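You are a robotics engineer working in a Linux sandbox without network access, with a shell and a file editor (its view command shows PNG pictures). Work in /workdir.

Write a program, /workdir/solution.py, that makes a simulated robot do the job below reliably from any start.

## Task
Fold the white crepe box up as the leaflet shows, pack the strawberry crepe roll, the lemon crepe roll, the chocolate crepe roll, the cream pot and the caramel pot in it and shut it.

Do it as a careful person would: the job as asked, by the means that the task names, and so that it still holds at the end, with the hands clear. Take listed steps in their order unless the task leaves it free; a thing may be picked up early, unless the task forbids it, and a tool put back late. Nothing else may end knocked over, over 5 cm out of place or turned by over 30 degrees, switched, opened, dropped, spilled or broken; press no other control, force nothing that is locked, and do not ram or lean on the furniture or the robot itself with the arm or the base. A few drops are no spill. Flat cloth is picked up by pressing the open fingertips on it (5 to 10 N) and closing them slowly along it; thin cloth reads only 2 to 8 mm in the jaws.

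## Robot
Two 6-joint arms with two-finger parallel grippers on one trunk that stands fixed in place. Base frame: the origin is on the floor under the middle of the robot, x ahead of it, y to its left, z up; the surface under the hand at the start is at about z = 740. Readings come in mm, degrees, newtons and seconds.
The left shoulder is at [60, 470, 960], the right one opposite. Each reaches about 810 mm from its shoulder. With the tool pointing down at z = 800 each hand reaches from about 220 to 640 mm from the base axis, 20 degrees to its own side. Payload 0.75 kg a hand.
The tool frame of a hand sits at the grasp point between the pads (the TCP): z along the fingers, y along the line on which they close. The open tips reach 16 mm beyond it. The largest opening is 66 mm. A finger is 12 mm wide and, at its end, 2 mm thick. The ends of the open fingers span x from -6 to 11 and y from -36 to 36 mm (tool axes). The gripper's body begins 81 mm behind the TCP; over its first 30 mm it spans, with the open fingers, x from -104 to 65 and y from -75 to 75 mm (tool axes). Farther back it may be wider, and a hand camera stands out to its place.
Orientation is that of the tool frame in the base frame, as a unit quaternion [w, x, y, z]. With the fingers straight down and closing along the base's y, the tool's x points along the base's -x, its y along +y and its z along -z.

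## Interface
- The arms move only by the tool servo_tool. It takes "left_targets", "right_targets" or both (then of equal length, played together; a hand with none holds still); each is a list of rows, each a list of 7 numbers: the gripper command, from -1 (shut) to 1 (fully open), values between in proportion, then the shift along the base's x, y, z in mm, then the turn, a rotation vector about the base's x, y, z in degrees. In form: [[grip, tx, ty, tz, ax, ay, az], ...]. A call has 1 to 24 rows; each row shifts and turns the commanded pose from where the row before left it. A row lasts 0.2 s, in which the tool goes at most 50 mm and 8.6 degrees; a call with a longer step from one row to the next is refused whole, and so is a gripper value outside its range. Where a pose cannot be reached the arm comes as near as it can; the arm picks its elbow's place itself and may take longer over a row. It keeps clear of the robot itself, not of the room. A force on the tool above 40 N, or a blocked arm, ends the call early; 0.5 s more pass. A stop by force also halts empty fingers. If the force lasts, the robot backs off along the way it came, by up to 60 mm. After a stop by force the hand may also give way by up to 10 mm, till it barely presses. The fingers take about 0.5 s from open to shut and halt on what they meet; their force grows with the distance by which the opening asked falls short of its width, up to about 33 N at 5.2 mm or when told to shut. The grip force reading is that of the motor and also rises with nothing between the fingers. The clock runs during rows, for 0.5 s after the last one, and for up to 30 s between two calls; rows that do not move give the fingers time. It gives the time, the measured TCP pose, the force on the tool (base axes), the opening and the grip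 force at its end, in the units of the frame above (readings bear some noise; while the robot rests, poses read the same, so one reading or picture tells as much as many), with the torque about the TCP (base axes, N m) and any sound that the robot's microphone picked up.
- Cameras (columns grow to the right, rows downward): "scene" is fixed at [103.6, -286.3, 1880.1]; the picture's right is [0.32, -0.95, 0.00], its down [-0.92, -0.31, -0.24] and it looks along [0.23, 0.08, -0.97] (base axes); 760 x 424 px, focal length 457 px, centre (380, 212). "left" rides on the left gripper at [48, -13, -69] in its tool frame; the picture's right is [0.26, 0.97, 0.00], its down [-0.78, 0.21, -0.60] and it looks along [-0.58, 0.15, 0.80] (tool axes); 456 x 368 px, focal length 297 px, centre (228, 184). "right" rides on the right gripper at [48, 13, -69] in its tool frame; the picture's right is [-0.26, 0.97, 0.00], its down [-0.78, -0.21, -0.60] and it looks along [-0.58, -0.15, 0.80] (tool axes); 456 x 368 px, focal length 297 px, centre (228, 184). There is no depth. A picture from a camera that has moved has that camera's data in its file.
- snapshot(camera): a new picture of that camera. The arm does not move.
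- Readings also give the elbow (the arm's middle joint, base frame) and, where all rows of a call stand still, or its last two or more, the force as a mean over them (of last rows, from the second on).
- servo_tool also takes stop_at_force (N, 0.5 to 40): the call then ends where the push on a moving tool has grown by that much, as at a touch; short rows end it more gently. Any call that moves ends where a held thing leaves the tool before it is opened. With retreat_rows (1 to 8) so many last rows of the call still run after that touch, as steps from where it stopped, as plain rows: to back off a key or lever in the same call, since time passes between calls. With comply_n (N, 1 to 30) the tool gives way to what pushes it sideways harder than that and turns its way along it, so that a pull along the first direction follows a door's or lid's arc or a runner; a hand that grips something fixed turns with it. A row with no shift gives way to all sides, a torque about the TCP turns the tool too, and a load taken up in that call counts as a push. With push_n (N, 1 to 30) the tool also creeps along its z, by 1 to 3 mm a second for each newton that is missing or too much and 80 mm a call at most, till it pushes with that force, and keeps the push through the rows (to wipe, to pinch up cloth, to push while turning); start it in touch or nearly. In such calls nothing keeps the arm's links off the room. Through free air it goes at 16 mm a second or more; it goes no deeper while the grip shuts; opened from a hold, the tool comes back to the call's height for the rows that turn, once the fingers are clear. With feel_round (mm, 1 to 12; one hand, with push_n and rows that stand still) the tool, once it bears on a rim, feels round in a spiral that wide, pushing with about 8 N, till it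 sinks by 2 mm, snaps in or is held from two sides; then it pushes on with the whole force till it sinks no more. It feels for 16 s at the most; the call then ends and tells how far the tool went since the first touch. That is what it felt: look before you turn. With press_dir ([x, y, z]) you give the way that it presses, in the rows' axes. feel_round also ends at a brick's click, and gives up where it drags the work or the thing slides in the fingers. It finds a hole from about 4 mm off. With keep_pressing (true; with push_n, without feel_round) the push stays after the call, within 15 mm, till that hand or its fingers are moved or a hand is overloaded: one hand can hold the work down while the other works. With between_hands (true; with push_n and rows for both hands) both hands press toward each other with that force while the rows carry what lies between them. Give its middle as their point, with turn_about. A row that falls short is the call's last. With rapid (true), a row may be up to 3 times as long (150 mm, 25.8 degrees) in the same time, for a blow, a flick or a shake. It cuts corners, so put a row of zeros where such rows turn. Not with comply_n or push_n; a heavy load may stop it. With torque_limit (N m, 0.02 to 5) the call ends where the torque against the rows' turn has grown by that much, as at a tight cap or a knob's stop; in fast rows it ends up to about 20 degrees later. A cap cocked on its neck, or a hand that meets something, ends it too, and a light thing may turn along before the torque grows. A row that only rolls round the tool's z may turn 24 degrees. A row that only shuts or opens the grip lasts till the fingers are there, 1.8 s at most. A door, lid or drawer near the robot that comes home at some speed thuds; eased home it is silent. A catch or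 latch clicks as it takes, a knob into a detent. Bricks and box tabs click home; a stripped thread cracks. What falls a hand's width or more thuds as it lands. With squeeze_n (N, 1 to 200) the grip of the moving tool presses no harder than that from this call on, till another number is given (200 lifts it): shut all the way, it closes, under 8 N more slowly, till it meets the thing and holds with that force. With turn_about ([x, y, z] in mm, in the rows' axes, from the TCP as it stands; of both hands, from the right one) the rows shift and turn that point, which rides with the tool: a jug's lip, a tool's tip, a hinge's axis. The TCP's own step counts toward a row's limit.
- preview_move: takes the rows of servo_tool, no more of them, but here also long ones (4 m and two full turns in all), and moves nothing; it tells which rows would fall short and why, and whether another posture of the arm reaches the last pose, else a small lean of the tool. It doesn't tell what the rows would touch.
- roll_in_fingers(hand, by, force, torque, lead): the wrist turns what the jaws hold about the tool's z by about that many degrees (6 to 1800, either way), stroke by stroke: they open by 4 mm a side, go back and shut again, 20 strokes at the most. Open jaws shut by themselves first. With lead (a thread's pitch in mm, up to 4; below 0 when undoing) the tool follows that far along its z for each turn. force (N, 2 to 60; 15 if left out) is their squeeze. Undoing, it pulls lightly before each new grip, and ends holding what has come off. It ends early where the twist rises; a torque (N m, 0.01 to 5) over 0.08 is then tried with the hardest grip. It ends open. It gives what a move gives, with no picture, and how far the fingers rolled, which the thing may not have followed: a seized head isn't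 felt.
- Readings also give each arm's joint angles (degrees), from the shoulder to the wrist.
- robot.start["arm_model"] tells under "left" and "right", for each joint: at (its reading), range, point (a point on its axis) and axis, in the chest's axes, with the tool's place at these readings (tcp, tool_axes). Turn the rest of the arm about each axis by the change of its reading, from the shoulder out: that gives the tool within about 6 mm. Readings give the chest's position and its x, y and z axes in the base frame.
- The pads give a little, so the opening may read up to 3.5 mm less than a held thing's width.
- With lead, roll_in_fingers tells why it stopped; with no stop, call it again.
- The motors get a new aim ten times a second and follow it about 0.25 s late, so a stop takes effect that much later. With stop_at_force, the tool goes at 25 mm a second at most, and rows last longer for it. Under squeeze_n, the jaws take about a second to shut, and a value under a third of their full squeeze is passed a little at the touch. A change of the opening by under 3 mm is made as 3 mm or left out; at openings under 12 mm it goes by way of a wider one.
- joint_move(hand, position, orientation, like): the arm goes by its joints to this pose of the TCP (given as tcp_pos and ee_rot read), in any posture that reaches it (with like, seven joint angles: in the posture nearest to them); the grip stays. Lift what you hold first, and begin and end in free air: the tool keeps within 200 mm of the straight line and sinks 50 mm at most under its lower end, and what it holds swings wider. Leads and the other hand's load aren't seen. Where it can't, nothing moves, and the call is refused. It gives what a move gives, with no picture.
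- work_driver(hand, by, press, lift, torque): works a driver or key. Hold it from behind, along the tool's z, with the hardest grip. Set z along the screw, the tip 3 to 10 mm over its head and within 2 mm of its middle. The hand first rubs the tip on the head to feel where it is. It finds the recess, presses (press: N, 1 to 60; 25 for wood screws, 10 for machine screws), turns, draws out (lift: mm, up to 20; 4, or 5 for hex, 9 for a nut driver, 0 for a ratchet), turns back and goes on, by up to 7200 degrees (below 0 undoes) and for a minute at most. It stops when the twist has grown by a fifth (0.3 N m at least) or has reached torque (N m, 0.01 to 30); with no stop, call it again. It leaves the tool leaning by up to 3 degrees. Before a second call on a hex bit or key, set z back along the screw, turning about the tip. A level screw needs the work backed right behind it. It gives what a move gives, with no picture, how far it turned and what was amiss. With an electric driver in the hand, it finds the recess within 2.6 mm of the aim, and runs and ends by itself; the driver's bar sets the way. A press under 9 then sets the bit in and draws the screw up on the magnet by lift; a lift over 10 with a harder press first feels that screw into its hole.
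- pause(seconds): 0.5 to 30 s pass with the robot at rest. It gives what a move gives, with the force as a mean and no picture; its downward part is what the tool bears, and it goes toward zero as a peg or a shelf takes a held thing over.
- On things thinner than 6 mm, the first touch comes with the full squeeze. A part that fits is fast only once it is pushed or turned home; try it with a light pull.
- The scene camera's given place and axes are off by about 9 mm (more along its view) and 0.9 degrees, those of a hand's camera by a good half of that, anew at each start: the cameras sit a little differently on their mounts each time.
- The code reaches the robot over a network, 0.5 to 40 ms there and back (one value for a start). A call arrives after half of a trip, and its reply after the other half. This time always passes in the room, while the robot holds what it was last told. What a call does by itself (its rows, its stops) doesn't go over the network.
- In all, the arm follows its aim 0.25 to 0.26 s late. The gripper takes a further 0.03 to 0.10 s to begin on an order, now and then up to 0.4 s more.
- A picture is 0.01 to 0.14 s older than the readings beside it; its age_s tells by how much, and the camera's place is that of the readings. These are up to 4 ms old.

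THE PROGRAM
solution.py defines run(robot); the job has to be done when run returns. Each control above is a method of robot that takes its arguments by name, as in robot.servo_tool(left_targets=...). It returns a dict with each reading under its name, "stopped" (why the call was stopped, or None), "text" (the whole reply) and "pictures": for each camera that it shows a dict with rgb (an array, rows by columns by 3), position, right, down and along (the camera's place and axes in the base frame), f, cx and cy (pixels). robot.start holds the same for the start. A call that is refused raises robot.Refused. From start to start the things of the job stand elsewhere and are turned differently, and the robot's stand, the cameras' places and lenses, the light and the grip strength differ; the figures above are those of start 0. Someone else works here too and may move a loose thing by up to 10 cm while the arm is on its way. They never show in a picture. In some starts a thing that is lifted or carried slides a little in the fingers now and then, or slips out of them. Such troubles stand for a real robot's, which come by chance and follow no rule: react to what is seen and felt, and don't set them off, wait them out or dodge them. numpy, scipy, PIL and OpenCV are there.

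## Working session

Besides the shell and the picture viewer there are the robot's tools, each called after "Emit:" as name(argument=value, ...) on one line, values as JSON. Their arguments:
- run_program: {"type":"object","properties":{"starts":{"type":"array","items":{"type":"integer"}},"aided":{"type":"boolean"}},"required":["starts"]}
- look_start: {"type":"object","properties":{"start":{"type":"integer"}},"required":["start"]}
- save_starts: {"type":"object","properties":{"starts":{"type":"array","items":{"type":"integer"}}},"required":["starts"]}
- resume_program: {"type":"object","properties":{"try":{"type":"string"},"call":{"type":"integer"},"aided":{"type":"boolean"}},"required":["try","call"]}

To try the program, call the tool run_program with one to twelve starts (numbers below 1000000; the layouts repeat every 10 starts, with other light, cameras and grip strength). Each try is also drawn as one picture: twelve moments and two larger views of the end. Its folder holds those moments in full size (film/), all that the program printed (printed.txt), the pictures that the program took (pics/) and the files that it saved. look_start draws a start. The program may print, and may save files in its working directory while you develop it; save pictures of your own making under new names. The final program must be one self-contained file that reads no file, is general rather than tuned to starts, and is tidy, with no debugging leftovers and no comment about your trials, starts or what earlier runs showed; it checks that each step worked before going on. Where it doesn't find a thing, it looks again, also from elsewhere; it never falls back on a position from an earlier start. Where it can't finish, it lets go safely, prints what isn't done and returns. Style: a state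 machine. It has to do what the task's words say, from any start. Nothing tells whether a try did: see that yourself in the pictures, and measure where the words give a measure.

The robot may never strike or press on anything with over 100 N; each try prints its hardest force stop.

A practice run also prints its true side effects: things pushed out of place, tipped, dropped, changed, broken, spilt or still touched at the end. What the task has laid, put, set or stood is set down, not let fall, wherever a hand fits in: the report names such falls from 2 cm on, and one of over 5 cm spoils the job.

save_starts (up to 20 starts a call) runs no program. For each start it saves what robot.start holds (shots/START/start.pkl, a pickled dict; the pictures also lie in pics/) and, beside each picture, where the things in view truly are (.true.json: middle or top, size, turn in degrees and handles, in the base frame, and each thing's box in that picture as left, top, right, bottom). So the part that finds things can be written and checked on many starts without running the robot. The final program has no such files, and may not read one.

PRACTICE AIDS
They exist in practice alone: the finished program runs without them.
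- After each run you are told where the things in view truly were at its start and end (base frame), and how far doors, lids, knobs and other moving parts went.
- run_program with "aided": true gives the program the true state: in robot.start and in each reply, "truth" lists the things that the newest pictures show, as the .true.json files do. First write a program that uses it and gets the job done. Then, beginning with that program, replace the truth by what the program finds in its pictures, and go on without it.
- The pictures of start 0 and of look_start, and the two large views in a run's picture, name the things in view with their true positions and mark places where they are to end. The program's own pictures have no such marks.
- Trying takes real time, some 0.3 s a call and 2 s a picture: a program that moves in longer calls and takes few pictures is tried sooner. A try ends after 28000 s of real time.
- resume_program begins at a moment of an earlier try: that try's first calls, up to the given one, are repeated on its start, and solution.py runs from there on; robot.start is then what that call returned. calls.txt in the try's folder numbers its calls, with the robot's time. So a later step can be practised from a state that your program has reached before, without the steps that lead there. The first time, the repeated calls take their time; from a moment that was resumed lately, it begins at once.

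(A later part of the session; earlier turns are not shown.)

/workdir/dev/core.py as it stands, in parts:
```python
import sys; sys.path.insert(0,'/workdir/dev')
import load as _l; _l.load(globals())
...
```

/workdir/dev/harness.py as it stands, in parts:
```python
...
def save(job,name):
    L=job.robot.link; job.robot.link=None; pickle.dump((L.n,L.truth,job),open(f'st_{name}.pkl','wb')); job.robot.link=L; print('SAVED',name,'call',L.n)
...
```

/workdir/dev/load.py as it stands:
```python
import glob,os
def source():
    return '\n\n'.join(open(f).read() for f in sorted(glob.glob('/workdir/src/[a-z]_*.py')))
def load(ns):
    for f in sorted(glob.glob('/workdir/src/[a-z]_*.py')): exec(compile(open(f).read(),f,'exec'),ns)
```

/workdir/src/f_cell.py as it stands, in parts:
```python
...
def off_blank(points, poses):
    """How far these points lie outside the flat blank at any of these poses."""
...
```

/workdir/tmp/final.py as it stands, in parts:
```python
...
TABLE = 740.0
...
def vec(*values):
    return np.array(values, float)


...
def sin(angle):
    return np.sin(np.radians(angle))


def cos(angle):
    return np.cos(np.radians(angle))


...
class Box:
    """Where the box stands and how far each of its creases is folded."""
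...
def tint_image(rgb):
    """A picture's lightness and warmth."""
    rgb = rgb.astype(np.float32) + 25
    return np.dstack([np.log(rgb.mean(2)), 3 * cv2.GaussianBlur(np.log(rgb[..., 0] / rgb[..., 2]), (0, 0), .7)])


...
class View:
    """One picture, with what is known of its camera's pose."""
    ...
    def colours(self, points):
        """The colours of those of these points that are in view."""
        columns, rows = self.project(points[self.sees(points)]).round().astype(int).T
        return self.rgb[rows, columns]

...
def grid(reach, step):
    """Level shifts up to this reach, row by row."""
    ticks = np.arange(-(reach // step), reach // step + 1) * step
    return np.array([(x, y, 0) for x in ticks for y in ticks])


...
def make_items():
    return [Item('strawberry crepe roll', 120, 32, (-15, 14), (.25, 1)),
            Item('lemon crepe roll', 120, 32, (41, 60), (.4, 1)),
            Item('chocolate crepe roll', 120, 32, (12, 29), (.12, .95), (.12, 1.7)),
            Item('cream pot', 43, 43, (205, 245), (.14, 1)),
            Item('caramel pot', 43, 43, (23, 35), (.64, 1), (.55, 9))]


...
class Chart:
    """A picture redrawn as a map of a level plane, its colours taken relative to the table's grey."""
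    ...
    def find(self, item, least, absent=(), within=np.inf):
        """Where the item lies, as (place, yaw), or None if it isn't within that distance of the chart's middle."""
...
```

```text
truly, at the start (base frame, mm): white crepe box middle [437.0, 29.0, 741.0], turned 175.0 degrees; strawberry crepe roll middle [337.0, 269.0, 750.0], turned 62.0 degrees; white crepe box inside top [437.0, 28.0, 743.0], turned 175.0 degrees; lemon crepe roll middle [553.0, 361.0, 750.0], turned 165.0 degrees; chocolate crepe roll middle [591.0, -385.0, 750.0], turned -9.0 degrees; cream pot middle [582.0, -525.0, 750.0], turned -39.0 degrees; caramel pot middle [443.0, -480.0, 750.0], turned -56.0 degrees; white crepe box lid middle [414.0, -231.0, 741.0], turned to 0.0 degrees (shut 90.0, open 0.0); white crepe box lid flap middle [403.0, -354.0, 741.0], turned to 0.0 degrees (shut 90.0, open 0.0); white crepe box right side middle [310.0, 41.0, 741.0], turned to 0.0 degrees (shut 90.0, open 0.0); white crepe box right lid wing middle [296.0, -224.0, 741.0], turned to 0.0 degrees (shut 90.0, open 0.0); white crepe box left lid wing middle [531.0, -245.0, 741.0], turned to 0.0 degrees (shut 90.0, open 0.0); white crepe box right back ear middle [298.0, -91.0, 741.0], turned to 0.0 degrees (shut 90.0, open 0.0); white crepe box right front ear middle [322.0, 173.0, 741.0], turned to -0.0 degrees (shut 90.0, open 0.0); white crepe box back wall middle [425.0, -104.0, 741.0], turned to -0.0 degrees (shut 90.0, open 0.0); white crepe box front wall middle [449.0, 162.0, 741.0], turned to -0.0 degrees (shut 90.0, open 0.0)
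truly, at the end (base frame, mm): white crepe box middle [437.0, 29.0, 741.0], turned 175.0 degrees; strawberry crepe roll middle [459.0, 456.0, 750.0], turned -149.0 degrees; white crepe box inside top [437.0, 28.0, 743.0], turned 175.0 degrees; lemon crepe roll middle [553.0, 361.0, 750.0], turned 165.0 degrees; chocolate crepe roll middle [493.0, -600.0, 750.0], turned -30.0 degrees; cream pot middle [582.0, -525.0, 750.0], turned -39.0 degrees; caramel pot middle [443.0, -480.0, 750.0], turned -56.0 degrees; white crepe box right lid wing middle [296.0, -224.0, 741.0], turned to 0.0 degrees (shut 90.0, open 0.0); white crepe box right front ear middle [322.0, 173.0, 741.0], turned to -0.0 degrees (shut 90.0, open 0.0); white crepe box right back ear middle [298.0, -91.0, 741.0], turned to 0.0 degrees (shut 90.0, open 0.0); white crepe box right side middle [310.0, 41.0, 741.0], turned to 0.0 degrees (shut 90.0, open 0.0)
truly, parts that move: white crepe box lid turns from 90 (shut) to 0 (open) degrees: 0 at the start, 0 to 0 on the way, 0 at the end; white crepe box lid flap turns from 90 (shut) to 0 (open) degrees: 0 at the start, 0 to 0 on the way, 0 at the end; white crepe box right side turns from 90 (shut) to 0 (open) degrees: 0 at the start, 0 to 0 on the way, 0 at the end; white crepe box right lid wing turns from 90 (shut) to 0 (open) degrees: 0 at the start, 0 to 0 on the way, 0 at the end; white crepe box left lid wing turns from 90 (shut) to 0 (open) degrees: 0 at the start, 0 to 0 on the way, 0 at the end; white crepe box right back ear turns from 90 (shut) to 0 (open) degrees: 0 at the start, 0 to 0 on the way, 0 at the end; white crepe box right front ear turns from 90 (shut) to 0 (open) degrees: -0 at the start, -0 to -0 on the way, -0 at the end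; white crepe box back wall turns from 90 (shut) to 0 (open) degrees: -0 at the start, -0 to -0 on the way, -0 at the end
Setback in make_room: there is no way to move the lemon crepe roll
Setback in make_room: there is no way to move the lemon crepe roll
Setback in make_room: there is no way to move the lemon crepe roll
Setback in make_room: there is no way to move the lemon crepe roll
Setback in make_room: there is no way to move the lemon crepe roll
Setback in make_room: there is no way to move the lemon crepe roll
Setback in make_room: there is no way to move the lemon crepe roll
Not done: clear the table round it; raise the far side wall; raise the near side wall; crease the inner wall; turn the four ears in; raise the front wall and latch the inner wall over the ears; fold the lid's wings and flap; pack the three rolls and the two pots; raise the lid; shut the lid and tuck its flap in.

start 107: the program ran to its end; ended at 1212 s after 804 calls; force stops 0; side effects: none; picture: runs/120_start107/film.png
truly, at the start (base frame, mm): white crepe box middle [382.0, 119.0, 741.0], turned -178.0 degrees; strawberry crepe roll middle [369.0, 434.0, 750.0], turned 124.0 degrees; white crepe box inside top [382.0, 118.0, 743.0], turned -178.0 degrees; lemon crepe roll middle [658.0, 469.0, 750.0], turned 116.0 degrees; chocolate crepe roll middle [541.0, -427.0, 750.0], turned -160.0 degrees; cream pot middle [376.0, -387.0, 750.0], turned -77.0 degrees; caramel pot middle [307.0, -403.0, 750.0], turned -171.0 degrees; white crepe box front wall middle [377.0, 252.0, 741.0], turned to -0.0 degrees (shut 90.0, open 0.0); white crepe box wall top middle [376.0, 282.0, 741.0], turned to -0.0 degrees (shut 90.0, open 0.0); white crepe box inner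 wall middle [375.0, 312.0, 741.0], turned to 0.0 degrees (shut 90.0, open 0.0); white crepe box right side middle [254.0, 114.0, 741.0], turned to 0.0 degrees (shut 90.0, open 0.0); white crepe box right front ear middle [249.0, 247.0, 741.0], turned to -0.0 degrees (shut 90.0, open 0.0); white crepe box left side middle [510.0, 124.0, 741.0], turned to 0.0 degrees (shut 90.0, open 0.0); white crepe box left front ear middle [505.0, 256.0, 741.0], turned to -0.0 degrees (shut 90.0, open 0.0); white crepe box right lid wing middle [274.0, -150.0, 741.0], turned to 0.0 degrees (shut 90.0, open 0.0); white crepe box back wall middle [387.0, -14.0, 741.0], turned to -0.0 degrees (shut 90.0, open 0.0)
truly, at the end (base frame, mm): white crepe box middle [409.0, -1.0, 741.0], turned 179.0 degrees; white crepe box right lid wing middle [314.0, -3.0, 774.0], turned to 95.1 degrees (shut 90.0, open 0.0); white crepe box right side middle [307.0, 1.0, 768.0], turned to 89.2 degrees (shut 90.0, open 0.0); white crepe box wall top middle [411.0, 102.0, 795.0], turned to 85.6 degrees (shut 90.0, open 0.0); white crepe box back wall middle [407.0, -109.0, 768.0], turned to 87.7 degrees (shut 90.0, open 0.0)
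truly, parts that move: white crepe box front wall turns from 90 (shut) to 0 (open) degrees: -0 at the start, -0.2 to 90.6 on the way, 89.5 at the end; white crepe box wall top turns from 90 (shut) to 0 (open) degrees: -0 at the start, -0.7 to 86.8 on the way, 85.6 at the end; white crepe box inner wall turns from 90 (shut) to 0 (open) degrees: 0 at the start, 0 to 125.5 on the way, 93.6 at the end; white crepe box right side turns from 90 (shut) to 0 (open) degrees: 0 at the start, 0 to 140.9 on the way, 89.2 at the end; white crepe box right front ear turns from 90 (shut) to 0 (open) degrees: -0 at the start, -1.1 to 157.7 on the way, 89.6 at the end; white crepe box left side turns from 90 (shut) to 0 (open) degrees: 0 at the start, 0 to 138.3 on the way, 89.2 at the end; white crepe box left front ear turns from 90 (shut) to 0 (open) degrees: -0 at the start, -5.7 to 160.1 on the way, 90.9 at the end; white crepe box right lid wing turns from 90 (shut) to 0 (open) degrees: 0 at the start, 0 to 168 on the way, 95.1 at the end
The box is folded, packed and shut.

start 108: the program ran to its end; ended at 1371 s after 907 calls; force stops 1, the hardest at 40 N; side effects: none; picture: runs/120_start108/film.png
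truly, at the start (base frame, mm): white crepe box middle [338.0, 122.0, 741.0], turned 162.0 degrees; strawberry crepe roll middle [322.0, 466.0, 750.0], turned -99.0 degrees; white crepe box inside top [338.0, 120.0, 743.0], turned 162.0 degrees; lemon crepe roll middle [511.0, 485.0, 750.0], turned 174.0 degrees; chocolate crepe roll middle [416.0, -287.0, 750.0], turned -11.0 degrees; cream pot middle [601.0, -288.0, 750.0], turned 13.0 degrees; caramel pot middle [353.0, -364.0, 750.0], turned -43.0 degrees; white crepe box left lid wing middle [368.0, -167.0, 741.0], turned to 0.0 degrees (shut 90.0, open 0.0); white crepe box lid middle [257.0, -126.0, 741.0], turned to 0.0 degrees (shut 90.0, open 0.0); white crepe box left back ear middle [419.0, -44.0, 741.0], turned to 0.0 degrees (shut 90.0, open 0.0); white crepe box back wall middle [297.0, -5.0, 741.0], turned to -0.0 degrees (shut 90.0, open 0.0); white crepe box lid flap middle [219.0, -244.0, 741.0], turned to 0.0 degrees (shut 90.0, open 0.0); white crepe box right side middle [217.0, 162.0, 741.0], turned to 0.0 degrees (shut 90.0, open 0.0); white crepe box front wall middle [380.0, 249.0, 741.0], turned to -0.0 degrees (shut 90.0, open 0.0); white crepe box wall top middle [389.0, 277.0, 741.0], turned to -0.0 degrees (shut 90.0, open 0.0); white crepe box right front ear middle [258.0, 288.0, 741.0], turned to -0.0 degrees (shut 90.0, open 0.0)
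truly, at the end (base frame, mm): white crepe box right side middle [300.0, -1.0, 768.0], turned to 89.5 degrees (shut 90.0, open 0.0); white crepe box right lid wing middle [307.0, -4.0, 770.0], turned to 96.5 degrees (shut 90.0, open 0.0); white crepe box wall top middle [400.0, 104.0, 795.0], turned to 83.3 degrees (shut 90.0, open 0.0); white crepe box front wall middle [400.0, 107.0, 768.0], turned to 89.5 degrees (shut 90.0, open 0.0); white crepe box back wall middle [403.0, -107.0, 768.0], turned to 88.7 degrees (shut 90.0, open 0.0); white crepe box inner wall middle [400.0, 100.0, 769.0], turned to 95.9 degrees (shut 90.0, open 0.0)
truly, parts that move: white crepe box left lid wing turns from 90 (shut) to 0 (open) degrees: 0 at the start, 0 to 170 on the way, 90.2 at the end; white crepe box lid turns from 90 (shut) to 0 (open) degrees: 0 at the start, -0.1 to 93.2 on the way, 93.2 at the end; white crepe box left back ear turns from 90 (shut) to 0 (open) degrees: 0 at the start, -7.4 to 157.2 on the way, 90.9 at the end; white crepe box back wall turns from 90 (shut) to 0 (open) degrees: -0 at the start, -3.8 to 90.5 on the way, 88.7 at the end; white crepe box lid flap turns from 90 (shut) to 0 (open) degrees: 0 at the start, 0 to 122.9 on the way, 86.8 at the end; white crepe box right side turns from 90 (shut) to 0 (open) degrees: 0 at the start, 0 to 137 on the way, 89.5 at the end; white crepe box front wall turns from 90 (shut) to 0 (open) degrees: -0 at the start, -0.2 to 90.5 on the way, 89.5 at the end; white crepe box wall top turns from 90 (shut) to 0 (open) degrees: -0 at the start, -5.4 to 85.8 on the way, 83.3 at the end
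Setback in front_wall: the front wall has not latched
The box is folded, packed and shut.

start 109: the program ran to its end; ended at 1188 s after 809 calls; force stops 0; side effects: none; picture: runs/120_start109/film.png
truly, at the start (base frame, mm): white crepe box middle [373.0, 83.0, 741.0], turned 152.0 degrees; strawberry crepe roll middle [439.0, 422.0, 750.0], turned -106.0 degrees; white crepe box inside top [372.0, 81.0, 743.0], turned 152.0 degrees; lemon crepe roll middle [619.0, 268.0, 750.0], turned 172.0 degrees; chocolate crepe roll middle [421.0, -328.0, 750.0], turned -69.0 degrees; cream pot middle [417.0, -511.0, 750.0], turned 27.0 degrees; caramel pot middle [573.0, -483.0, 750.0], turned -40.0 degrees; white crepe box left lid wing middle [355.0, -207.0, 741.0], turned to 0.0 degrees (shut 90.0, open 0.0); white crepe box left back ear middle [425.0, -94.0, 741.0], turned to 0.0 degrees (shut 90.0, open 0.0); white crepe box right side middle [259.0, 142.0, 741.0], turned to 0.0 degrees (shut 90.0, open 0.0); white crepe box right back ear middle [198.0, 25.0, 741.0], turned to 0.0 degrees (shut 90.0, open 0.0); white crepe box back wall middle [311.0, -35.0, 741.0], turned to -0.0 degrees (shut 90.0, open 0.0); white crepe box lid middle [252.0, -149.0, 741.0], turned to 0.0 degrees (shut 90.0, open 0.0); white crepe box lid flap middle [194.0, -258.0, 741.0], turned to 0.0 degrees (shut 90.0, open 0.0); white crepe box right front ear middle [320.0, 260.0, 741.0], turned to -0.0 degrees (shut 90.0, open 0.0); white crepe box front wall middle [434.0, 201.0, 741.0], turned to -0.0 degrees (shut 90.0, open 0.0)
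truly, at the end (base frame, mm): white crepe box right lid wing middle [306.0, -8.0, 770.0], turned to 93.1 degrees (shut 90.0, open 0.0); white crepe box wall top middle [404.0, 97.0, 795.0], turned to 83.7 degrees (shut 90.0, open 0.0); white crepe box right side middle [300.0, -5.0, 768.0], turned to 89.5 degrees (shut 90.0, open 0.0); white crepe box back wall middle [400.0, -114.0, 768.0], turned to 88.8 degrees (shut 90.0, open 0.0); white crepe box front wall middle [404.0, 100.0, 768.0], turned to 89.5 degrees (shut 90.0, open 0.0); white crepe box inner wall middle [403.0, 93.0, 769.0], turned to 95.5 degrees (shut 90.0, open 0.0); white crepe box lid middle [402.0, -13.0, 791.0], turned to 92.9 degrees (shut 90.0, open 0.0)
truly, parts that move: white crepe box left lid wing turns from 90 (shut) to 0 (open) degrees: 0 at the start, 0 to 166.6 on the way, 94.5 at the end; white crepe box left back ear turns from 90 (shut) to 0 (open) degrees: 0 at the start, -10.1 to 159.7 on the way, 91.1 at the end; white crepe box right side turns from 90 (shut) to 0 (open) degrees: 0 at the start, 0 to 140.3 on the way, 89.5 at the end; white crepe box right back ear turns from 90 (shut) to 0 (open) degrees: 0 at the start, -1 to 156.2 on the way, 91.1 at the end; white crepe box back wall turns from 90 (shut) to 0 (open) degrees: -0 at the start, -0.5 to 90.5 on the way, 88.8 at the end; white crepe box lid turns from 90 (shut) to 0 (open) degrees: 0 at the start, -0.1 to 92.9 on the way, 92.9 at the end; white crepe box lid flap turns from 90 (shut) to 0 (open) degrees: 0 at the start, 0 to 124.9 on the way, 87.1 at the end; white crepe box right front ear turns from 90 (shut) to 0 (open) degrees: -0 at the start, -9.1 to 156.4 on the way, 89.6 at the end
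The box is folded, packed and shut.

start 112: the program ran to its end; ended at 1996 s after 1242 calls; force stops 0; side effects: none; picture: runs/120_start112/film.png
truly, at the start (base frame, mm): white crepe box middle [447.0, -49.0, 741.0], turned 2.0 degrees; strawberry crepe roll middle [435.0, 433.0, 750.0], turned -143.0 degrees; white crepe box inside top [447.0, -47.0, 743.0], turned 2.0 degrees; lemon crepe roll middle [591.0, 417.0, 750.0], turned -131.0 degrees; chocolate crepe roll middle [347.0, -393.0, 750.0], turned -29.0 degrees; cream pot middle [344.0, -538.0, 750.0], turned 166.0 degrees; caramel pot middle [474.0, -521.0, 750.0], turned -147.0 degrees; white crepe box left back ear middle [314.0, 79.0, 741.0], turned to 0.0 degrees (shut 90.0, open 0.0); white crepe box inner wall middle [455.0, -241.0, 741.0], turned to 0.0 degrees (shut 90.0, open 0.0); white crepe box left front ear middle [325.0, -186.0, 741.0], turned to -0.0 degrees (shut 90.0, open 0.0); white crepe box left side middle [319.0, -54.0, 741.0], turned to 0.0 degrees (shut 90.0, open 0.0); white crepe box wall top middle [454.0, -212.0, 741.0], turned to -0.0 degrees (shut 90.0, open 0.0); white crepe box front wall middle [453.0, -182.0, 741.0], turned to -0.0 degrees (shut 90.0, open 0.0); white crepe box back wall middle [442.0, 85.0, 741.0], turned to -0.0 degrees (shut 90.0, open 0.0); white crepe box left lid wing middle [319.0, 212.0, 741.0], turned to 0.0 degrees (shut 90.0, open 0.0); white crepe box lid middle [437.0, 213.0, 741.0], turned to 0.0 degrees (shut 90.0, open 0.0)
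truly, at the end (base frame, mm): white crepe box middle [447.0, -49.0, 741.0], turned 2.0 degrees; strawberry crepe roll middle [435.0, 433.0, 750.0], turned -143.0 degrees; white crepe box inside top [447.0, -47.0, 743.0], turned 2.0 degrees; lemon crepe roll middle [591.0, 417.0, 750.0], turned -131.0 degrees; chocolate crepe roll middle [347.0, -393.0, 750.0], turned -29.0 degrees; cream pot middle [344.0, -538.0, 750.0], turned 166.0 degrees; caramel pot middle [474.0, -521.0, 750.0], turned -147.0 degrees; white crepe box left lid wing middle [319.0, 212.0, 741.0], turned to 0.0 degrees (shut 90.0, open 0.0); white crepe box left front ear middle [325.0, -186.0, 741.0], turned to -0.0 degrees (shut 90.0, open 0.0); white crepe box left back ear middle [314.0, 79.0, 741.0], turned to 0.0 degrees (shut 90.0, open 0.0); white crepe box lid flap middle [432.0, 336.0, 741.0], turned to 0.0 degrees (shut 90.0, open 0.0); white crepe box lid middle [437.0, 213.0, 741.0], turned to 0.0 degrees (shut 90.0, open 0.0); white crepe box left side middle [319.0, -54.0, 741.0], turned to 0.0 degrees (shut 90.0, open 0.0); white crepe box back wall middle [442.0, 85.0, 741.0], turned to -0.0 degrees (shut 90.0, open 0.0); white crepe box inner wall middle [455.0, -241.0, 741.0], turned to 0.0 degrees (shut 90.0, open 0.0); white crepe box wall top middle [454.0, -212.0, 741.0], turned to -0.0 degrees (shut 90.0, open 0.0)
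truly, parts that move: white crepe box left back ear turns from 90 (shut) to 0 (open) degrees: 0 at the start, 0 to 0 on the way, 0 at the end; white crepe box inner wall turns from 90 (shut) to 0 (open) degrees: 0 at the start, 0 to 0 on the way, 0 at the end; white crepe box left front ear turns from 90 (shut) to 0 (open) degrees: -0 at the start, -0 to -0 on the way, -0 at the end; white crepe box left side turns from 90 (shut) to 0 (open) degrees: 0 at the start, 0 to 0 on the way, 0 at the end; white crepe box wall top turns from 90 (shut) to 0 (open) degrees: -0 at the start, -0 to -0 on the way, -0 at the end; white crepe box front wall turns from 90 (shut) to 0 (open) degrees: -0 at the start, -0 to -0 on the way, -0 at the end; white crepe box back wall turns from 90 (shut) to 0 (open) degrees: -0 at the start, -0 to -0 on the way, -0 at the end; white crepe box left lid wing turns from 90 (shut) to 0 (open) degrees: 0 at the start, 0 to 0 on the way, 0 at the end
Setback in make_room: the table round the box does not get clear
Setback in make_room: the table round the box does not get clear
Setback in make_room: the table round the box does not get clear
Setback in make_room: the table round the box does not get clear
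Setback in make_room: the table round the box does not get clear
Setback in make_room: the table round the box does not get clear
Setback in make_room: the table round the box does not get clear
Not done: clear the table round it; raise the far side wall; raise the near side wall; crease the inner wall; turn the four ears in; raise the front wall and latch the inner wall over the ears; fold the lid's wings and flap; pack the three rolls and the two pots; raise the lid; shut the lid and tuck its flap in.

start 116: the program ran to its end; ended at 1158 s after 736 calls; force stops 2, the hardest at 44 N; side effects: none; picture: runs/120_start116/film.png
truly, at the start (base frame, mm): white crepe box middle [437.0, 29.0, 741.0], turned 175.0 degrees; strawberry crepe roll middle [337.0, 269.0, 750.0], turned 62.0 degrees; white crepe box inside top [437.0, 28.0, 743.0], turned 175.0 degrees; lemon crepe roll middle [553.0, 361.0, 750.0], turned 165.0 degrees; chocolate crepe roll middle [591.0, -385.0, 750.0], turned -9.0 degrees; cream pot middle [582.0, -525.0, 750.0], turned -39.0 degrees; caramel pot middle [443.0, -480.0, 750.0], turned -56.0 degrees; white crepe box lid middle [414.0, -231.0, 741.0], turned to 0.0 degrees (shut 90.0, open 0.0); white crepe box lid flap middle [403.0, -354.0, 741.0], turned to 0.0 degrees (shut 90.0, open 0.0); white crepe box right lid wing middle [296.0, -224.0, 741.0], turned to 0.0 degrees (shut 90.0, open 0.0); white crepe box right side middle [310.0, 41.0, 741.0], turned to 0.0 degrees (shut 90.0, open 0.0); white crepe box right front ear middle [322.0, 173.0, 741.0], turned to -0.0 degrees (shut 90.0, open 0.0); white crepe box left lid wing middle [531.0, -245.0, 741.0], turned to 0.0 degrees (shut 90.0,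 open 0.0); white crepe box back wall middle [425.0, -104.0, 741.0], turned to -0.0 degrees (shut 90.0, open 0.0); white crepe box front wall middle [449.0, 162.0, 741.0], turned to -0.0 degrees (shut 90.0, open 0.0); white crepe box wall top middle [452.0, 192.0, 741.0], turned to -0.0 degrees (shut 90.0, open 0.0)
truly, at the end (base frame, mm): white crepe box middle [373.0, -1.0, 741.0], turned 179.0 degrees; strawberry crepe roll middle [397.0, 437.0, 750.0], turned -180.0 degrees; white crepe box inside top [373.0, -3.0, 743.0], turned 179.0 degrees; lemon crepe roll middle [420.0, 497.0, 750.0], turned -180.0 degrees; chocolate crepe roll middle [493.0, -581.0, 750.0], turned -29.0 degrees; cream pot middle [582.0, -525.0, 750.0], turned -39.0 degrees; caramel pot middle [443.0, -480.0, 750.0], turned -56.0 degrees; white crepe box right lid wing middle [250.0, -263.0, 742.0], turned to 0.1 degrees (shut 90.0, open 0.0); white crepe box right back ear middle [281.0, -123.0, 773.0], turned to 44.3 degrees (shut 90.0, open 0.0); white crepe box right front ear middle [294.0, 106.0, 775.0], turned to 85.9 degrees (shut 90.0, open 0.0); white crepe box inner wall middle [375.0, 118.0, 812.0], turned to 70.8 degrees (shut 90.0, open 0.0); white crepe box right side middle [264.0, 1.0, 767.0], turned to 73.4 degrees (shut 90.0, open 0.0); white crepe box wall top middle [376.0, 134.0, 790.0], turned to 1.9 degrees (shut 90.0, open 0.0); white crepe box lid middle [368.0, -262.0, 742.0], turned to -0.0 degrees (shut 90.0, open 0.0); white crepe box front wall middle [375.0, 119.0, 765.0], turned to 59.5 degrees (shut 90.0, open 0.0); white crepe box back wall middle [370.0, -134.0, 742.0], turned to 0.0 degrees (shut 90.0, open 0.0)
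truly, parts that move: white crepe box lid turns from 90 (shut) to 0 (open) degrees: 0 at the start, -0.3 to 0.2 on the way, -0 at the end; white crepe box lid flap turns from 90 (shut) to 0 (open) degrees: 0 at the start, 0 to 0.7 on the way, 0.5 at the end; white crepe box right lid wing turns from 90 (shut) to 0 (open) degrees: 0 at the start, 0 to 0.1 on the way, 0.1 at the end; white crepe box right side turns from 90 (shut) to 0 (open) degrees: 0 at the start, 0 to 142.9 on the way, 73.4 at the end; white crepe box right front ear turns from 90 (shut) to 0 (open) degrees: -0 at the start, -14.7 to 156.3 on the way, 85.9 at the end; white crepe box left lid wing turns from 90 (shut) to 0 (open) degrees: 0 at the start, 0 to 0.8 on the way, 0.7 at the end; white crepe box back wall turns from 90 (shut) to 0 (open) degrees: -0 at the start, -3.2 to 2.6 on the way, 0 at the end; white crepe box front wall turns from 90 (shut) to 0 (open) degrees: -0 at the start, -0.2 to 103.3 on the way, 59.5 at the end
Setback in front_wall: the front wall has not come up
Setback in front_wall: stopped in row 1 (right hand): the force on the tool passed its limit at 44 N (the readings are from after the stop); the commanded pose is now the measured one
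Setback in front_wall: the front wall has not latched
Setback in front_wall: the front wall has not latched
Setback in front_wall: the front wall has not latched
Setback in front_wall: the front wall has not latched
Setback in front_wall: stopped in row 9 (left hand): the force on the tool passed its limit at 40 N (the readings are from after the stop); the commanded pose is now the measured one
Not done: raise the front wall and latch the inner wall over the ears; fold the lid's wings and flap; pack the three rolls and the two pots; raise the lid; shut the lid and tuck its flap in.
```

```bash
cd /workdir; for s in 106 112 116; do echo $s; ls runs/120_start$s/pics | grep png | tr '\n' ' ' | cut -c1-1500; echo; done; cat runs/120_start106/pics/$(ls runs/120_start106/pics | grep json | tail -1)
```

```text
106
000_left.png 000_right.png 000_scene.png 001_scene.png 003_scene.png 007_left.png 008_right.png 011_left.png 012_right.png 016_left.png 017_right.png 020_left.png 021_right.png 025_left.png 026_right.png 029_left.png 030_right.png 034_left.png 035_right.png 038_scene.png 042_left.png 044_left.png 059_left.png 063_scene.png 067_right.png 071_right.png 085_right.png 088_scene.png 091_scene.png 093_left.png 096_scene.png 098_left.png 100_left.png 105_scene.png 107_left.png 110_scene.png 114_scene.png 116_left.png 118_scene.png 121_scene.png 123_left.png 125_scene.png 128_scene.png 130_left.png 132_scene.png 135_scene.png 137_left.png 139_scene.png 142_scene.png 144_left.png 

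112
000_left.png 000_right.png 000_scene.png 001_scene.png 003_scene.png 004_scene.png 005_scene.png 009_right.png 010_left.png 013_right.png 014_left.png 018_right.png 019_left.png 022_right.png 023_left.png 027_right.png 028_left.png 031_right.png 032_left.png 036_right.png 037_left.png 040_scene.png 044_left.png 048_scene.png 050_left.png 052_left.png 058_left.png 061_scene.png 063_left.png 065_left.png 071_left.png 074_scene.png 076_left.png 078_left.png 083_left.png 087_scene.png 089_left.png 091_left.png 096_left.png 1000_left.png 1002_left.png 1006_left.png 1009_scene.png 100_scene.png 1011_left.png 1013_left.png 1017_left.png 1020_scene.png 1022_left.png 1024_left.png 1028_left.png 102_left.png 1031_scene.png 1033_left.png 1035_left.png 1039_left.png 1042_scene.png 1044_left.png 1046_left.png 104_left.png 1050_left.png 1053_scene.png 1055_left.png 1057_left.png 1061_left.png 1064_scene.png 1066_left.png 1068_left.png 1072_left.png 1075_scene.png 1077_left.png 1079_left.png 1083_left.png 1090_scene.png 1092_right.png 1094_scene.png 1096_left.png 1098_left.png 109_left.png 1102_left.png 1105_scene.png 1107_left.png 1109_left.png 1113_left.png 1116_scene.png 1118_left.png 1120_left.png 1124_left.png 1127_scene.png 1129_left.png 112_scene.png 1131_left.png 1135_left.png 1138_scene.png 1140_left.png 1142_left.png 1146_left.png 1149_scene.png 114_left.png 1151_left.png 1153_left.png 1157_left.png 1160_scene.png 1162_left.png 1164_left.png 1168_left.png 116_left.png 1171_scene.p

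116
000_left.png 000_right.png 000_scene.png 001_scene.png 003_scene.png 007_left.png 008_right.png 011_left.png 012_right.png 016_left.png 017_right.png 020_left.png 021_right.png 025_left.png 026_right.png 029_left.png 030_right.png 034_left.png 035_right.png 038_scene.png 042_left.png 045_left.png 058_left.png 061_scene.png 065_right.png 069_right.png 084_right.png 088_scene.png 092_left.png 096_left.png 111_left.png 115_scene.png 116_scene.png 118_scene.png 119_left.png 130_scene.png 131_left.png 132_right.png 134_scene.png 135_left.png 154_scene.png 155_left.png 169_scene.png 170_left.png 172_scene.png 174_scene.png 175_left.png 184_scene.png 185_left.png 186_right.png 188_scene.png 189_left.png 201_scene.png 202_left.png 204_scene.png 206_scene.png 207_left.png 217_scene.png 218_left.png 219_right.png 221_scene.png 222_left.png 240_scene.png 241_left.png 253_scene.png 254_left.png 256_scene.png 258_scene.png 259_left.png 267_scene.png 268_left.png 269_right.png 271_scene.png 272_left.png 285_scene.png 286_left.png 288_scene.png 289_left.png 307_scene.png 308_left.png 321_scene.png 322_left.png 324_scene.png 325_left.png 336_scene.png 337_left.png 339_scene.png 341_scene.png 342_left.png 353_scene.png 354_left.png 355_right.png 357_scene.png 358_left.png 359_right.png 371_scene.png 372_left.png 373_right.png 375_scene.png 376_left.png 377_right.png 389_scene.png 390_left.png 391_right.png 399_scene.png 400_left.png 407_scene.png 408_left.png 416_scene.png 418_left.png 427_sc

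{"position": [283.9, 255.3, 1008.2], "right": [-0.2801, 0.7062, -0.6503], "down": [0.7708, 0.5692, 0.2862], "along": [0.5723, -0.4211, -0.7037], "f": 296.8, "cx": 228.0, "cy": 184.0, "age_s": 0.11}
```

View /workdir/runs/120_start106/film.png

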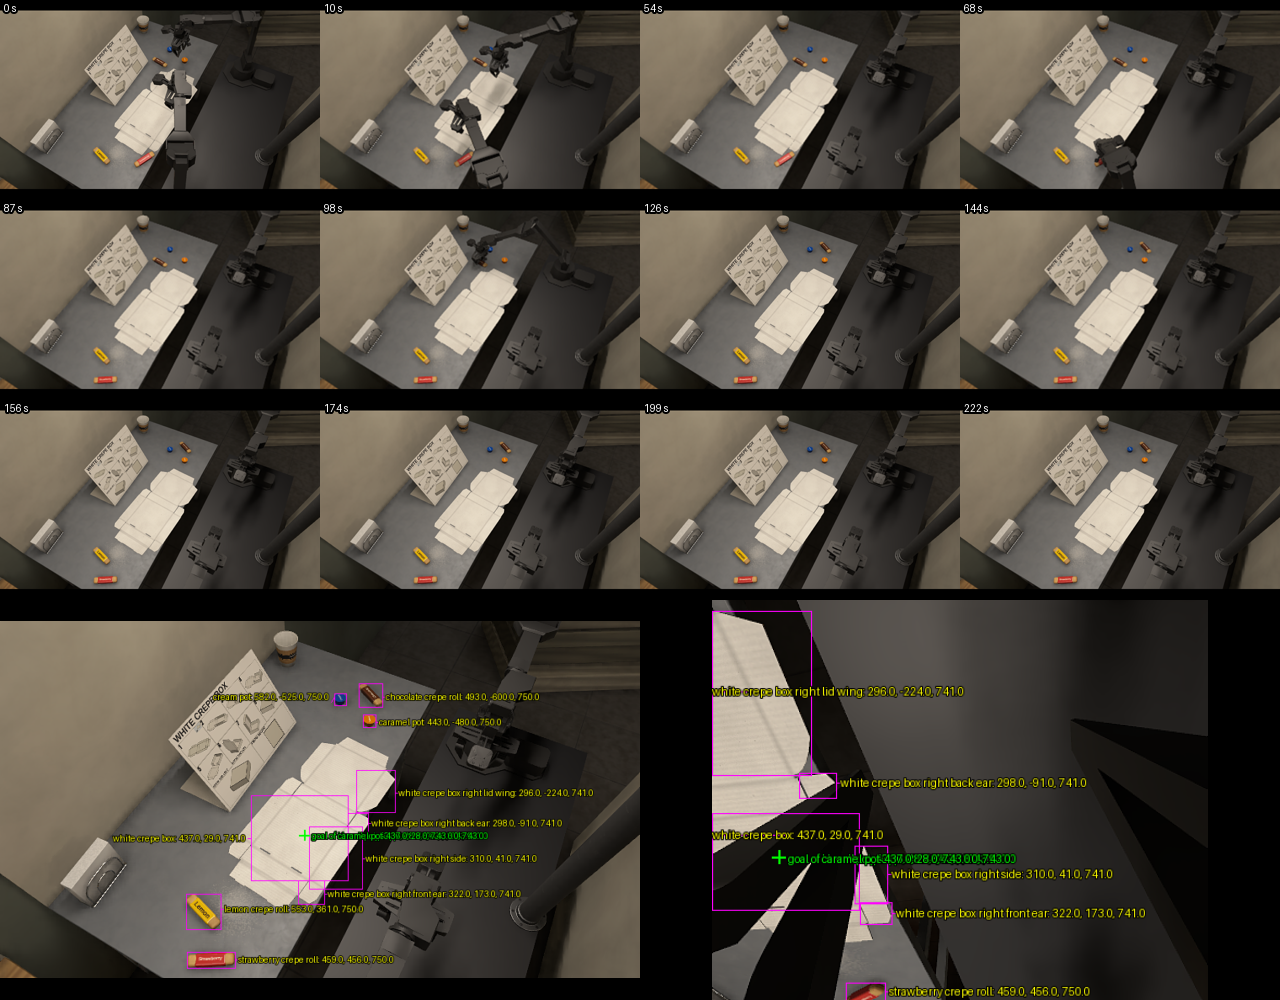

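View /workdir/runs/120_start112/film.png

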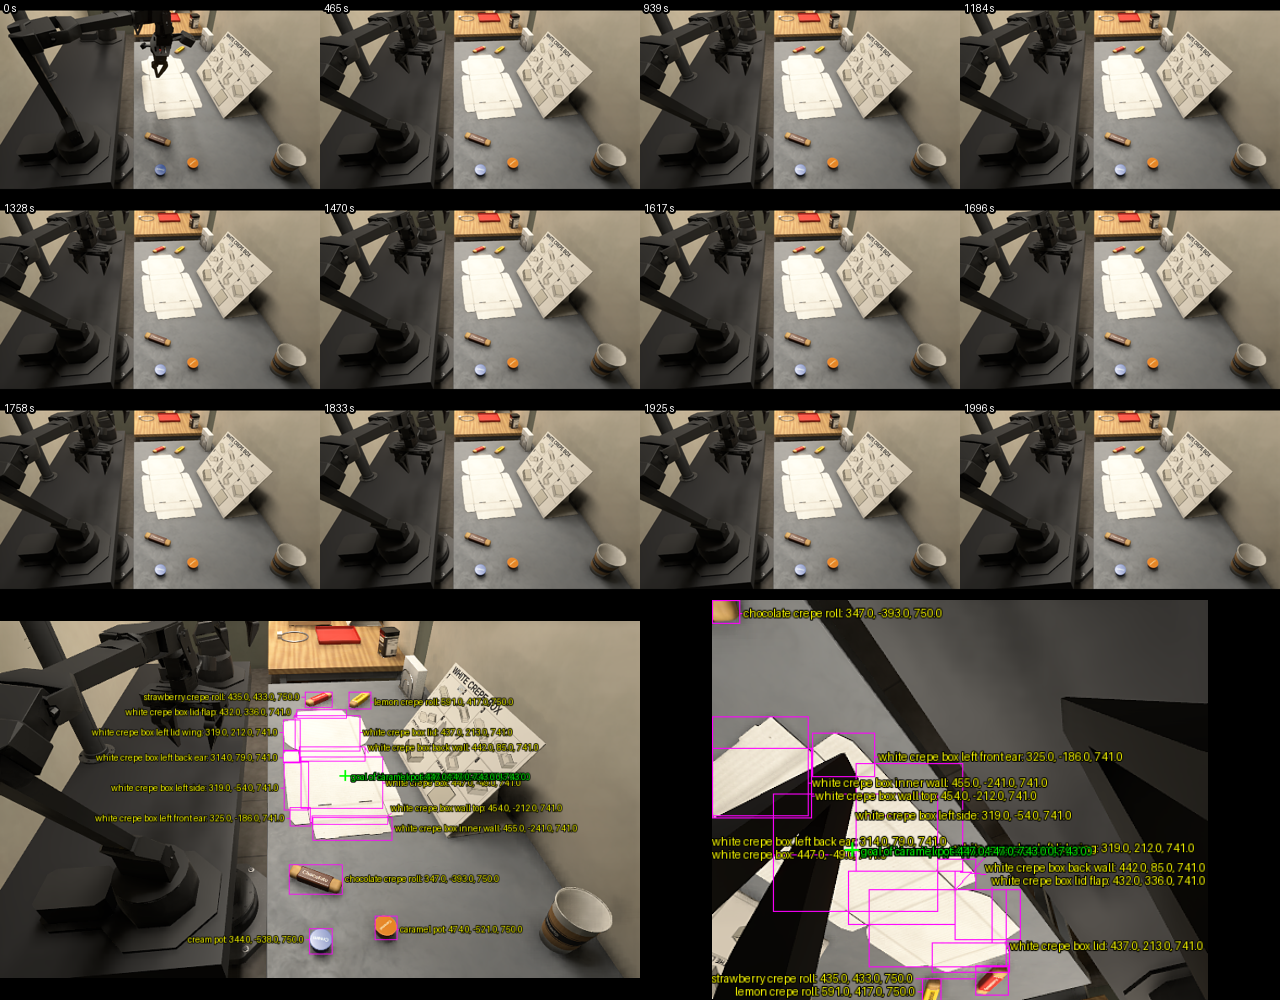

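```bash
cd /workdir && cat > tmp/sh.py <<'P'
import sys,glob,os
from PIL import Image,ImageDraw
run=sys.argv[1]; cols=int(sys.argv[2]); sc=float(sys.argv[3]); names=sys.argv[4:]
ims=[]
for n in names:
    f=glob.glob(f'/workdir/runs/{run}/pics/{int(n):03d}_*.png')[0]
    im=Image.open(f).convert('RGB'); im=im.resize((int(im.width*sc),int(im.height*sc))); ImageDraw.Draw(im).text((3,3),os.path.basename(f),fill=(255,255,0)); ims.append(im)
rows=[ims[i:i+cols] for i in range(0,len(ims),cols)]
o=Image.new('RGB',(max(sum(i.width for i in r) for r in rows),sum(max(i.height for i in r) for r in rows)))
y=0
for r in rows:
    x=0
    for i in r: o.paste(i,(x,y)); x+=i.width
    y+=max(i.height for i in r)
o.save('/workdir/tmp/sh.png')
P
python3 tmp/sh.py 120_start112 4 .8 44 50 52 58 63 65 71 76
```

```text
(no output)
```

View /workdir/tmp/sh.png

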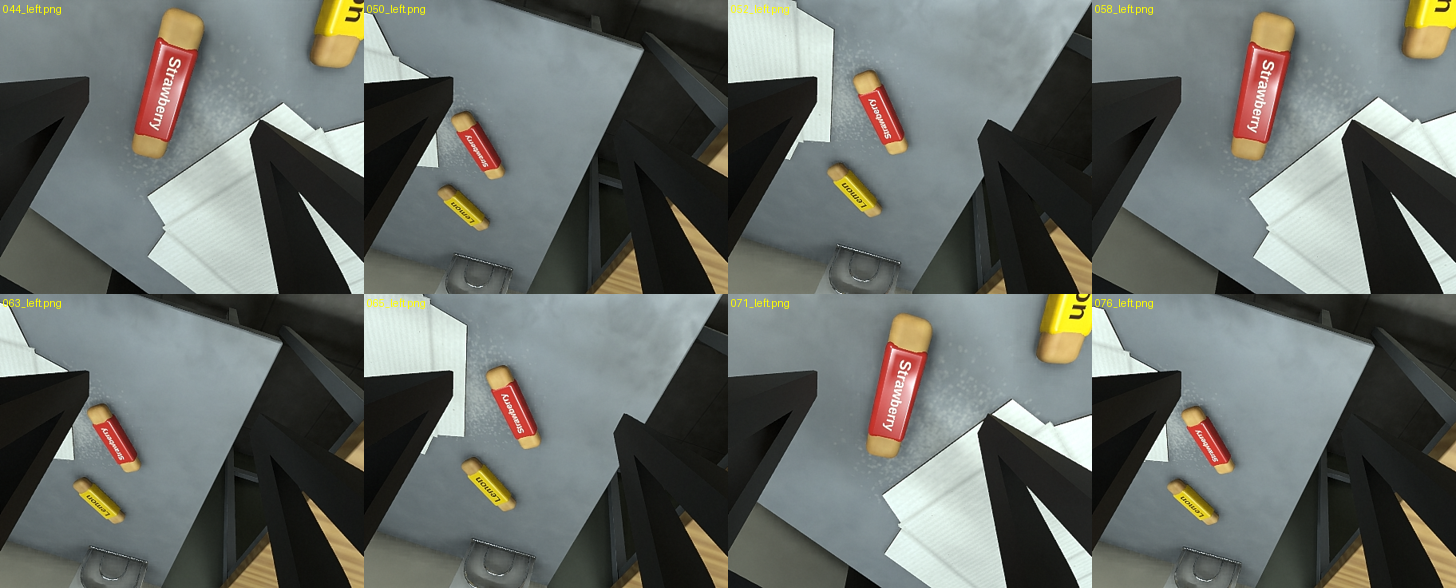

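```bash
cd /workdir && cat dev/core.py | head -40; cat > dev/pic.py <<'P'
import sys; sys.path.insert(0,'/workdir/dev')
from core import *
import json,glob
from PIL import Image
def picview(run,n):
    f=glob.glob(f'/workdir/runs/{run}/pics/{int(n):03d}_*.png')[0]; d=json.load(open(f[:-4]+'.json'))
    v=View.__new__(View); v.rgb=np.array(Image.open(f).convert('RGB')); v.focal=d['f']; v.centre=vec(d['cx'],d['cy'])-.5
    v.eye=np.array(d['position'],float); v.axes=np.column_stack([d['right'],d['down'],d['along']]); v.size=vec(*v.rgb.shape[1::-1])
    v.arm=None if 'scene' in f else True; v.tints=tint_image(v.rgb); v.clear=np.ones((100,200),bool); v.width=1.7 if v.arm else 1
    return v
P
cat > tmp/t1.py <<'P'
import sys; sys.path.insert(0,'/workdir/dev')
from pic import *
run='120_start112'; it=make_items()[0]
b=Box(447,-49,182)
spots = vec(430, 0, TABLE) + grid(480, 10) * vec(.27, 1, 0)
spots = spots[off_blank(spots, [b.pose]) > 15]
cols=np.vstack([picview(run,n).colours(spots) for n in (10,14,19,23,28,32,37)]); grey=np.median(cols,0); print(grey,len(cols))
for n in (44,58,50,52,65):
    v=picview(run,n); c=Chart(v,grey,vec(435,433,752),(150,150),2); f=c.find(it,.1); print(n,f,c.score)
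    i,j=np.round((f[0]-c.points[0,0])[:2]/2).astype(int); d=vec(cos(f[1]),sin(f[1]))
    for t in (-52,-48,-25,25,48,52):
        print('   ',t,c.hsv[i+int(round(t*d[0]/2)),j+int(round(t*d[1]/2))].round(2),end='')
    print()
P
python3 tmp/t1.py
```

```text
import sys; sys.path.insert(0,'/workdir/dev')
import load as _l; _l.load(globals())
import pickle,time
np.set_printoptions(precision=1,suppress=True,linewidth=200)
def draw(view,box,scale=1):
    im=cv2.resize(view.rgb[:,:,::-1],None,fx=scale,fy=scale,interpolation=cv2.INTER_CUBIC if scale>1 else cv2.INTER_AREA)
    for u in view.outline(box).pixels: cv2.circle(im,tuple(np.round((u+.5)*scale*4-2).astype(int)),3,(0,0,255),-1,cv2.LINE_AA,2)
    return im
def sheet(ims,cols,path='/workdir/tmp/m1.png'):
    h=max(i.shape[0] for i in ims);w=max(i.shape[1] for i in ims); M=np.zeros(((len(ims)+cols-1)//cols*h,cols*w,3),np.uint8)
    for k,i in enumerate(ims): r,c=divmod(k,cols); M[r*h:r*h+i.shape[0],c*w:c*w+i.shape[1]]=i
    cv2.imwrite(path,M)
class Fake:
    def __init__(s,start): s.start=start; s.pictures=start['pictures']
    def snapshot(s,camera): return {'pictures':s.pictures}
def cloud(parts):
    out=[]
    for solid,o,A in parts:
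        c=solid.corners; P=np.vstack([c]+[(c[i]*(1-t)+c[k]*t)[None] for i in range(len(c)) for k in range(i) for t in (.25,.5,.75)])
        out.append(P@A.T+o)
    return np.vstack(out)
def gap(pa,pb):
    ca,cb=cloud(pa),cloud(pb)
    return min(min(s.distance((cb-o)@A).min() for s,o,A in pa),min(s.distance((ca-o)@A).min() for s,o,A in pb))
[116. 109. 111.] 3465
44 (array([431., 431., 752.]), 36.0) 0.1551729
    -52 [47.3  0.4  1.6]    -48 [47.4  0.4  1.6]    -25 [4.4 0.5 1.6]    25 [17.   0.3  1.8]    48 [47.   0.4  1.6]    52 [47.3  0.4  1.6]
58 (array([431., 431., 752.]), 34.0) 0.19453153
    -52 [46.7  0.4  1.6]    -48 [47.1  0.4  1.7]    -25 [4.6 0.5 1.7]    25 [15.2  0.3  1.8]    48 [47.2  0.4  1.7]    52 [47.   0.4  1.8]
50 (array([451., 429., 752.]), 34.0) 0.42553502
    -52 [46.   0.4  1.7]    -48 [47.2  0.4  1.7]    -25 [4.7 0.7 1.7]    25 [4.4 0.7 1.6]    48 [46.8  0.5  1.8]    52 [48.6  0.4  1.8]
52 (array([443., 429., 752.]), 38.0) 0.3026234
    -52 [47.4  0.4  1.9]    -48 [47.8  0.4  1.9]    -25 [4.7 0.6 1.8]    25 [4.5 0.7 1.8]    48 [49.6  0.4  1.9]    52 [49.2  0.4  1.9]
65 (array([445., 427., 752.]), 38.0) 0.285915
    -52 [48.2  0.4  1.9]    -48 [48.6  0.4  1.9]    -25 [6.8 0.3 1.9]    25 [4.9 0.6 1.8]    48 [48.8  0.4  1.9]    52 [48.7  0.4  1.9]
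```

```bash
cd /workdir && python3 tmp/sh.py 120_start112 4 .7 10 14 19 23 28 32 37 44 9 13 18 22
```

```text
(no output)
```

View /workdir/tmp/sh.png

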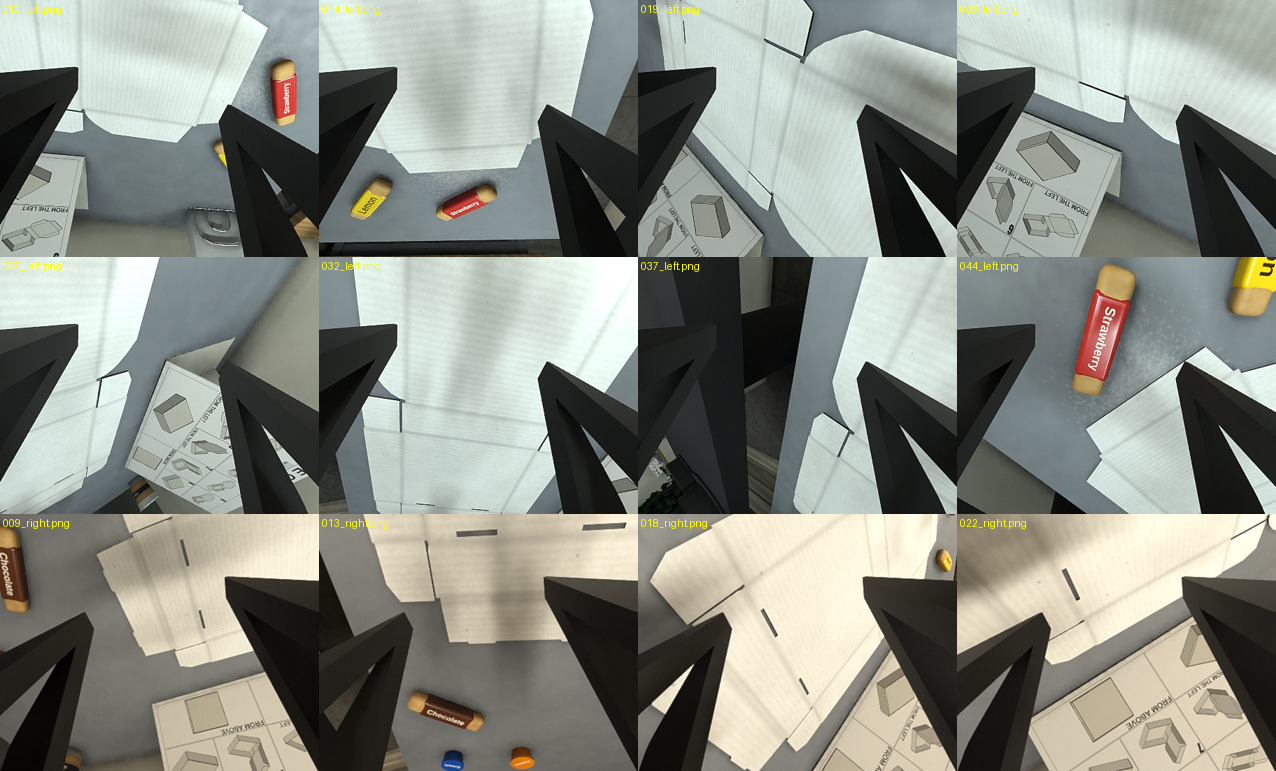

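```bash
cd /workdir && cat > tmp/t1.py <<'P'
import sys; sys.path.insert(0,'/workdir/dev')
from pic import *
run='120_start112'; it=make_items()[0]
b=Box(447,-49,182)
spots = vec(430, 0, TABLE) + grid(480, 10) * vec(.27, 1, 0)
spots = spots[off_blank(spots, [b.pose]) > 15]
for n in (10,14,19,23,28,32,37,44):
    c=picview(run,n).colours(spots); print(n,len(c),np.median(c,0),np.percentile(c[:,1],[10,30,50,70,90]))
v=picview(run,44); print(v.rgb[100,150],v.rgb[30,215],v.rgb[185,185])
print(glob.glob(f'/workdir/runs/{run}/pics/010_*'))
P
python3 tmp/t1.py
```

```text
10 845 [137. 100.  91.] [ 31.  35. 100. 157. 179.]
14 1087 [131. 140. 141.] [ 61.  133.8 140.  146.  150. ]
19 820 [ 93. 103. 106.] [ 93. 100. 103. 106. 110.]
numpy/_core/fromnumeric.py:3860: RuntimeWarning: Mean of empty slice.
  return _methods._mean(a, axis=axis, dtype=dtype,
numpy/_core/_methods.py:136: RuntimeWarning: invalid value encountered in divide
  ret = um.true_divide(
Traceback (most recent call last):
  File "/workdir/tmp/t1.py", line 8, in <module>
    c=picview(run,n).colours(spots); print(n,len(c),np.median(c,0),np.percentile(c[:,1],[10,30,50,70,90]))
                                                                   ~~~~~~~~~~~~~^^^^^^^^^^^^^^^^^^^^^^^^^
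IndexError: index 0 is out of bounds for axis 0 with size 0
```

```bash
cd /workdir && ls runs/120_start116/pics | grep png | sed -n '95,200p' | tr '\n' ' '; python3 tmp/sh.py 120_start116 4 .75 354 358 372 376 390 391 400 408 418 355 359 377
```

```text
359_right.png 371_scene.png 372_left.png 373_right.png 375_scene.png 376_left.png 377_right.png 389_scene.png 390_left.png 391_right.png 399_scene.png 400_left.png 407_scene.png 408_left.png 416_scene.png 418_left.png 427_scene.png 428_left.png 435_scene.png 436_left.png 467_scene.png 469_left.png 471_scene.png 473_scene.png 474_left.png 482_scene.png 483_left.png 484_right.png 492_scene.png 493_left.png 518_scene.png 520_left.png 524_scene.png 526_left.png 528_scene.png 530_scene.png 531_left.png 539_scene.png 540_left.png 541_right.png 543_scene.png 545_scene.png 546_left.png 557_scene.png 558_left.png 559_right.png 567_scene.png 568_left.png 595_scene.png 597_left.png 601_scene.png 603_left.png 605_scene.png 607_scene.png 608_left.png 617_scene.png 618_left.png 619_right.png 627_scene.png 628_left.png 654_scene.png 656_left.png 661_scene.png 663_left.png 665_scene.png 667_scene.png 668_left.png 676_scene.png 677_left.png 678_right.png 686_scene.png 687_left.png 710_scene.png 712_left.png 716_scene.png 718_left.png 720_scene.png 722_scene.png 723_left.png 734_scene.png 735_left.png 736_right.png 744_scene.png 745_left.png 761_scene.png 763_left.png 
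```

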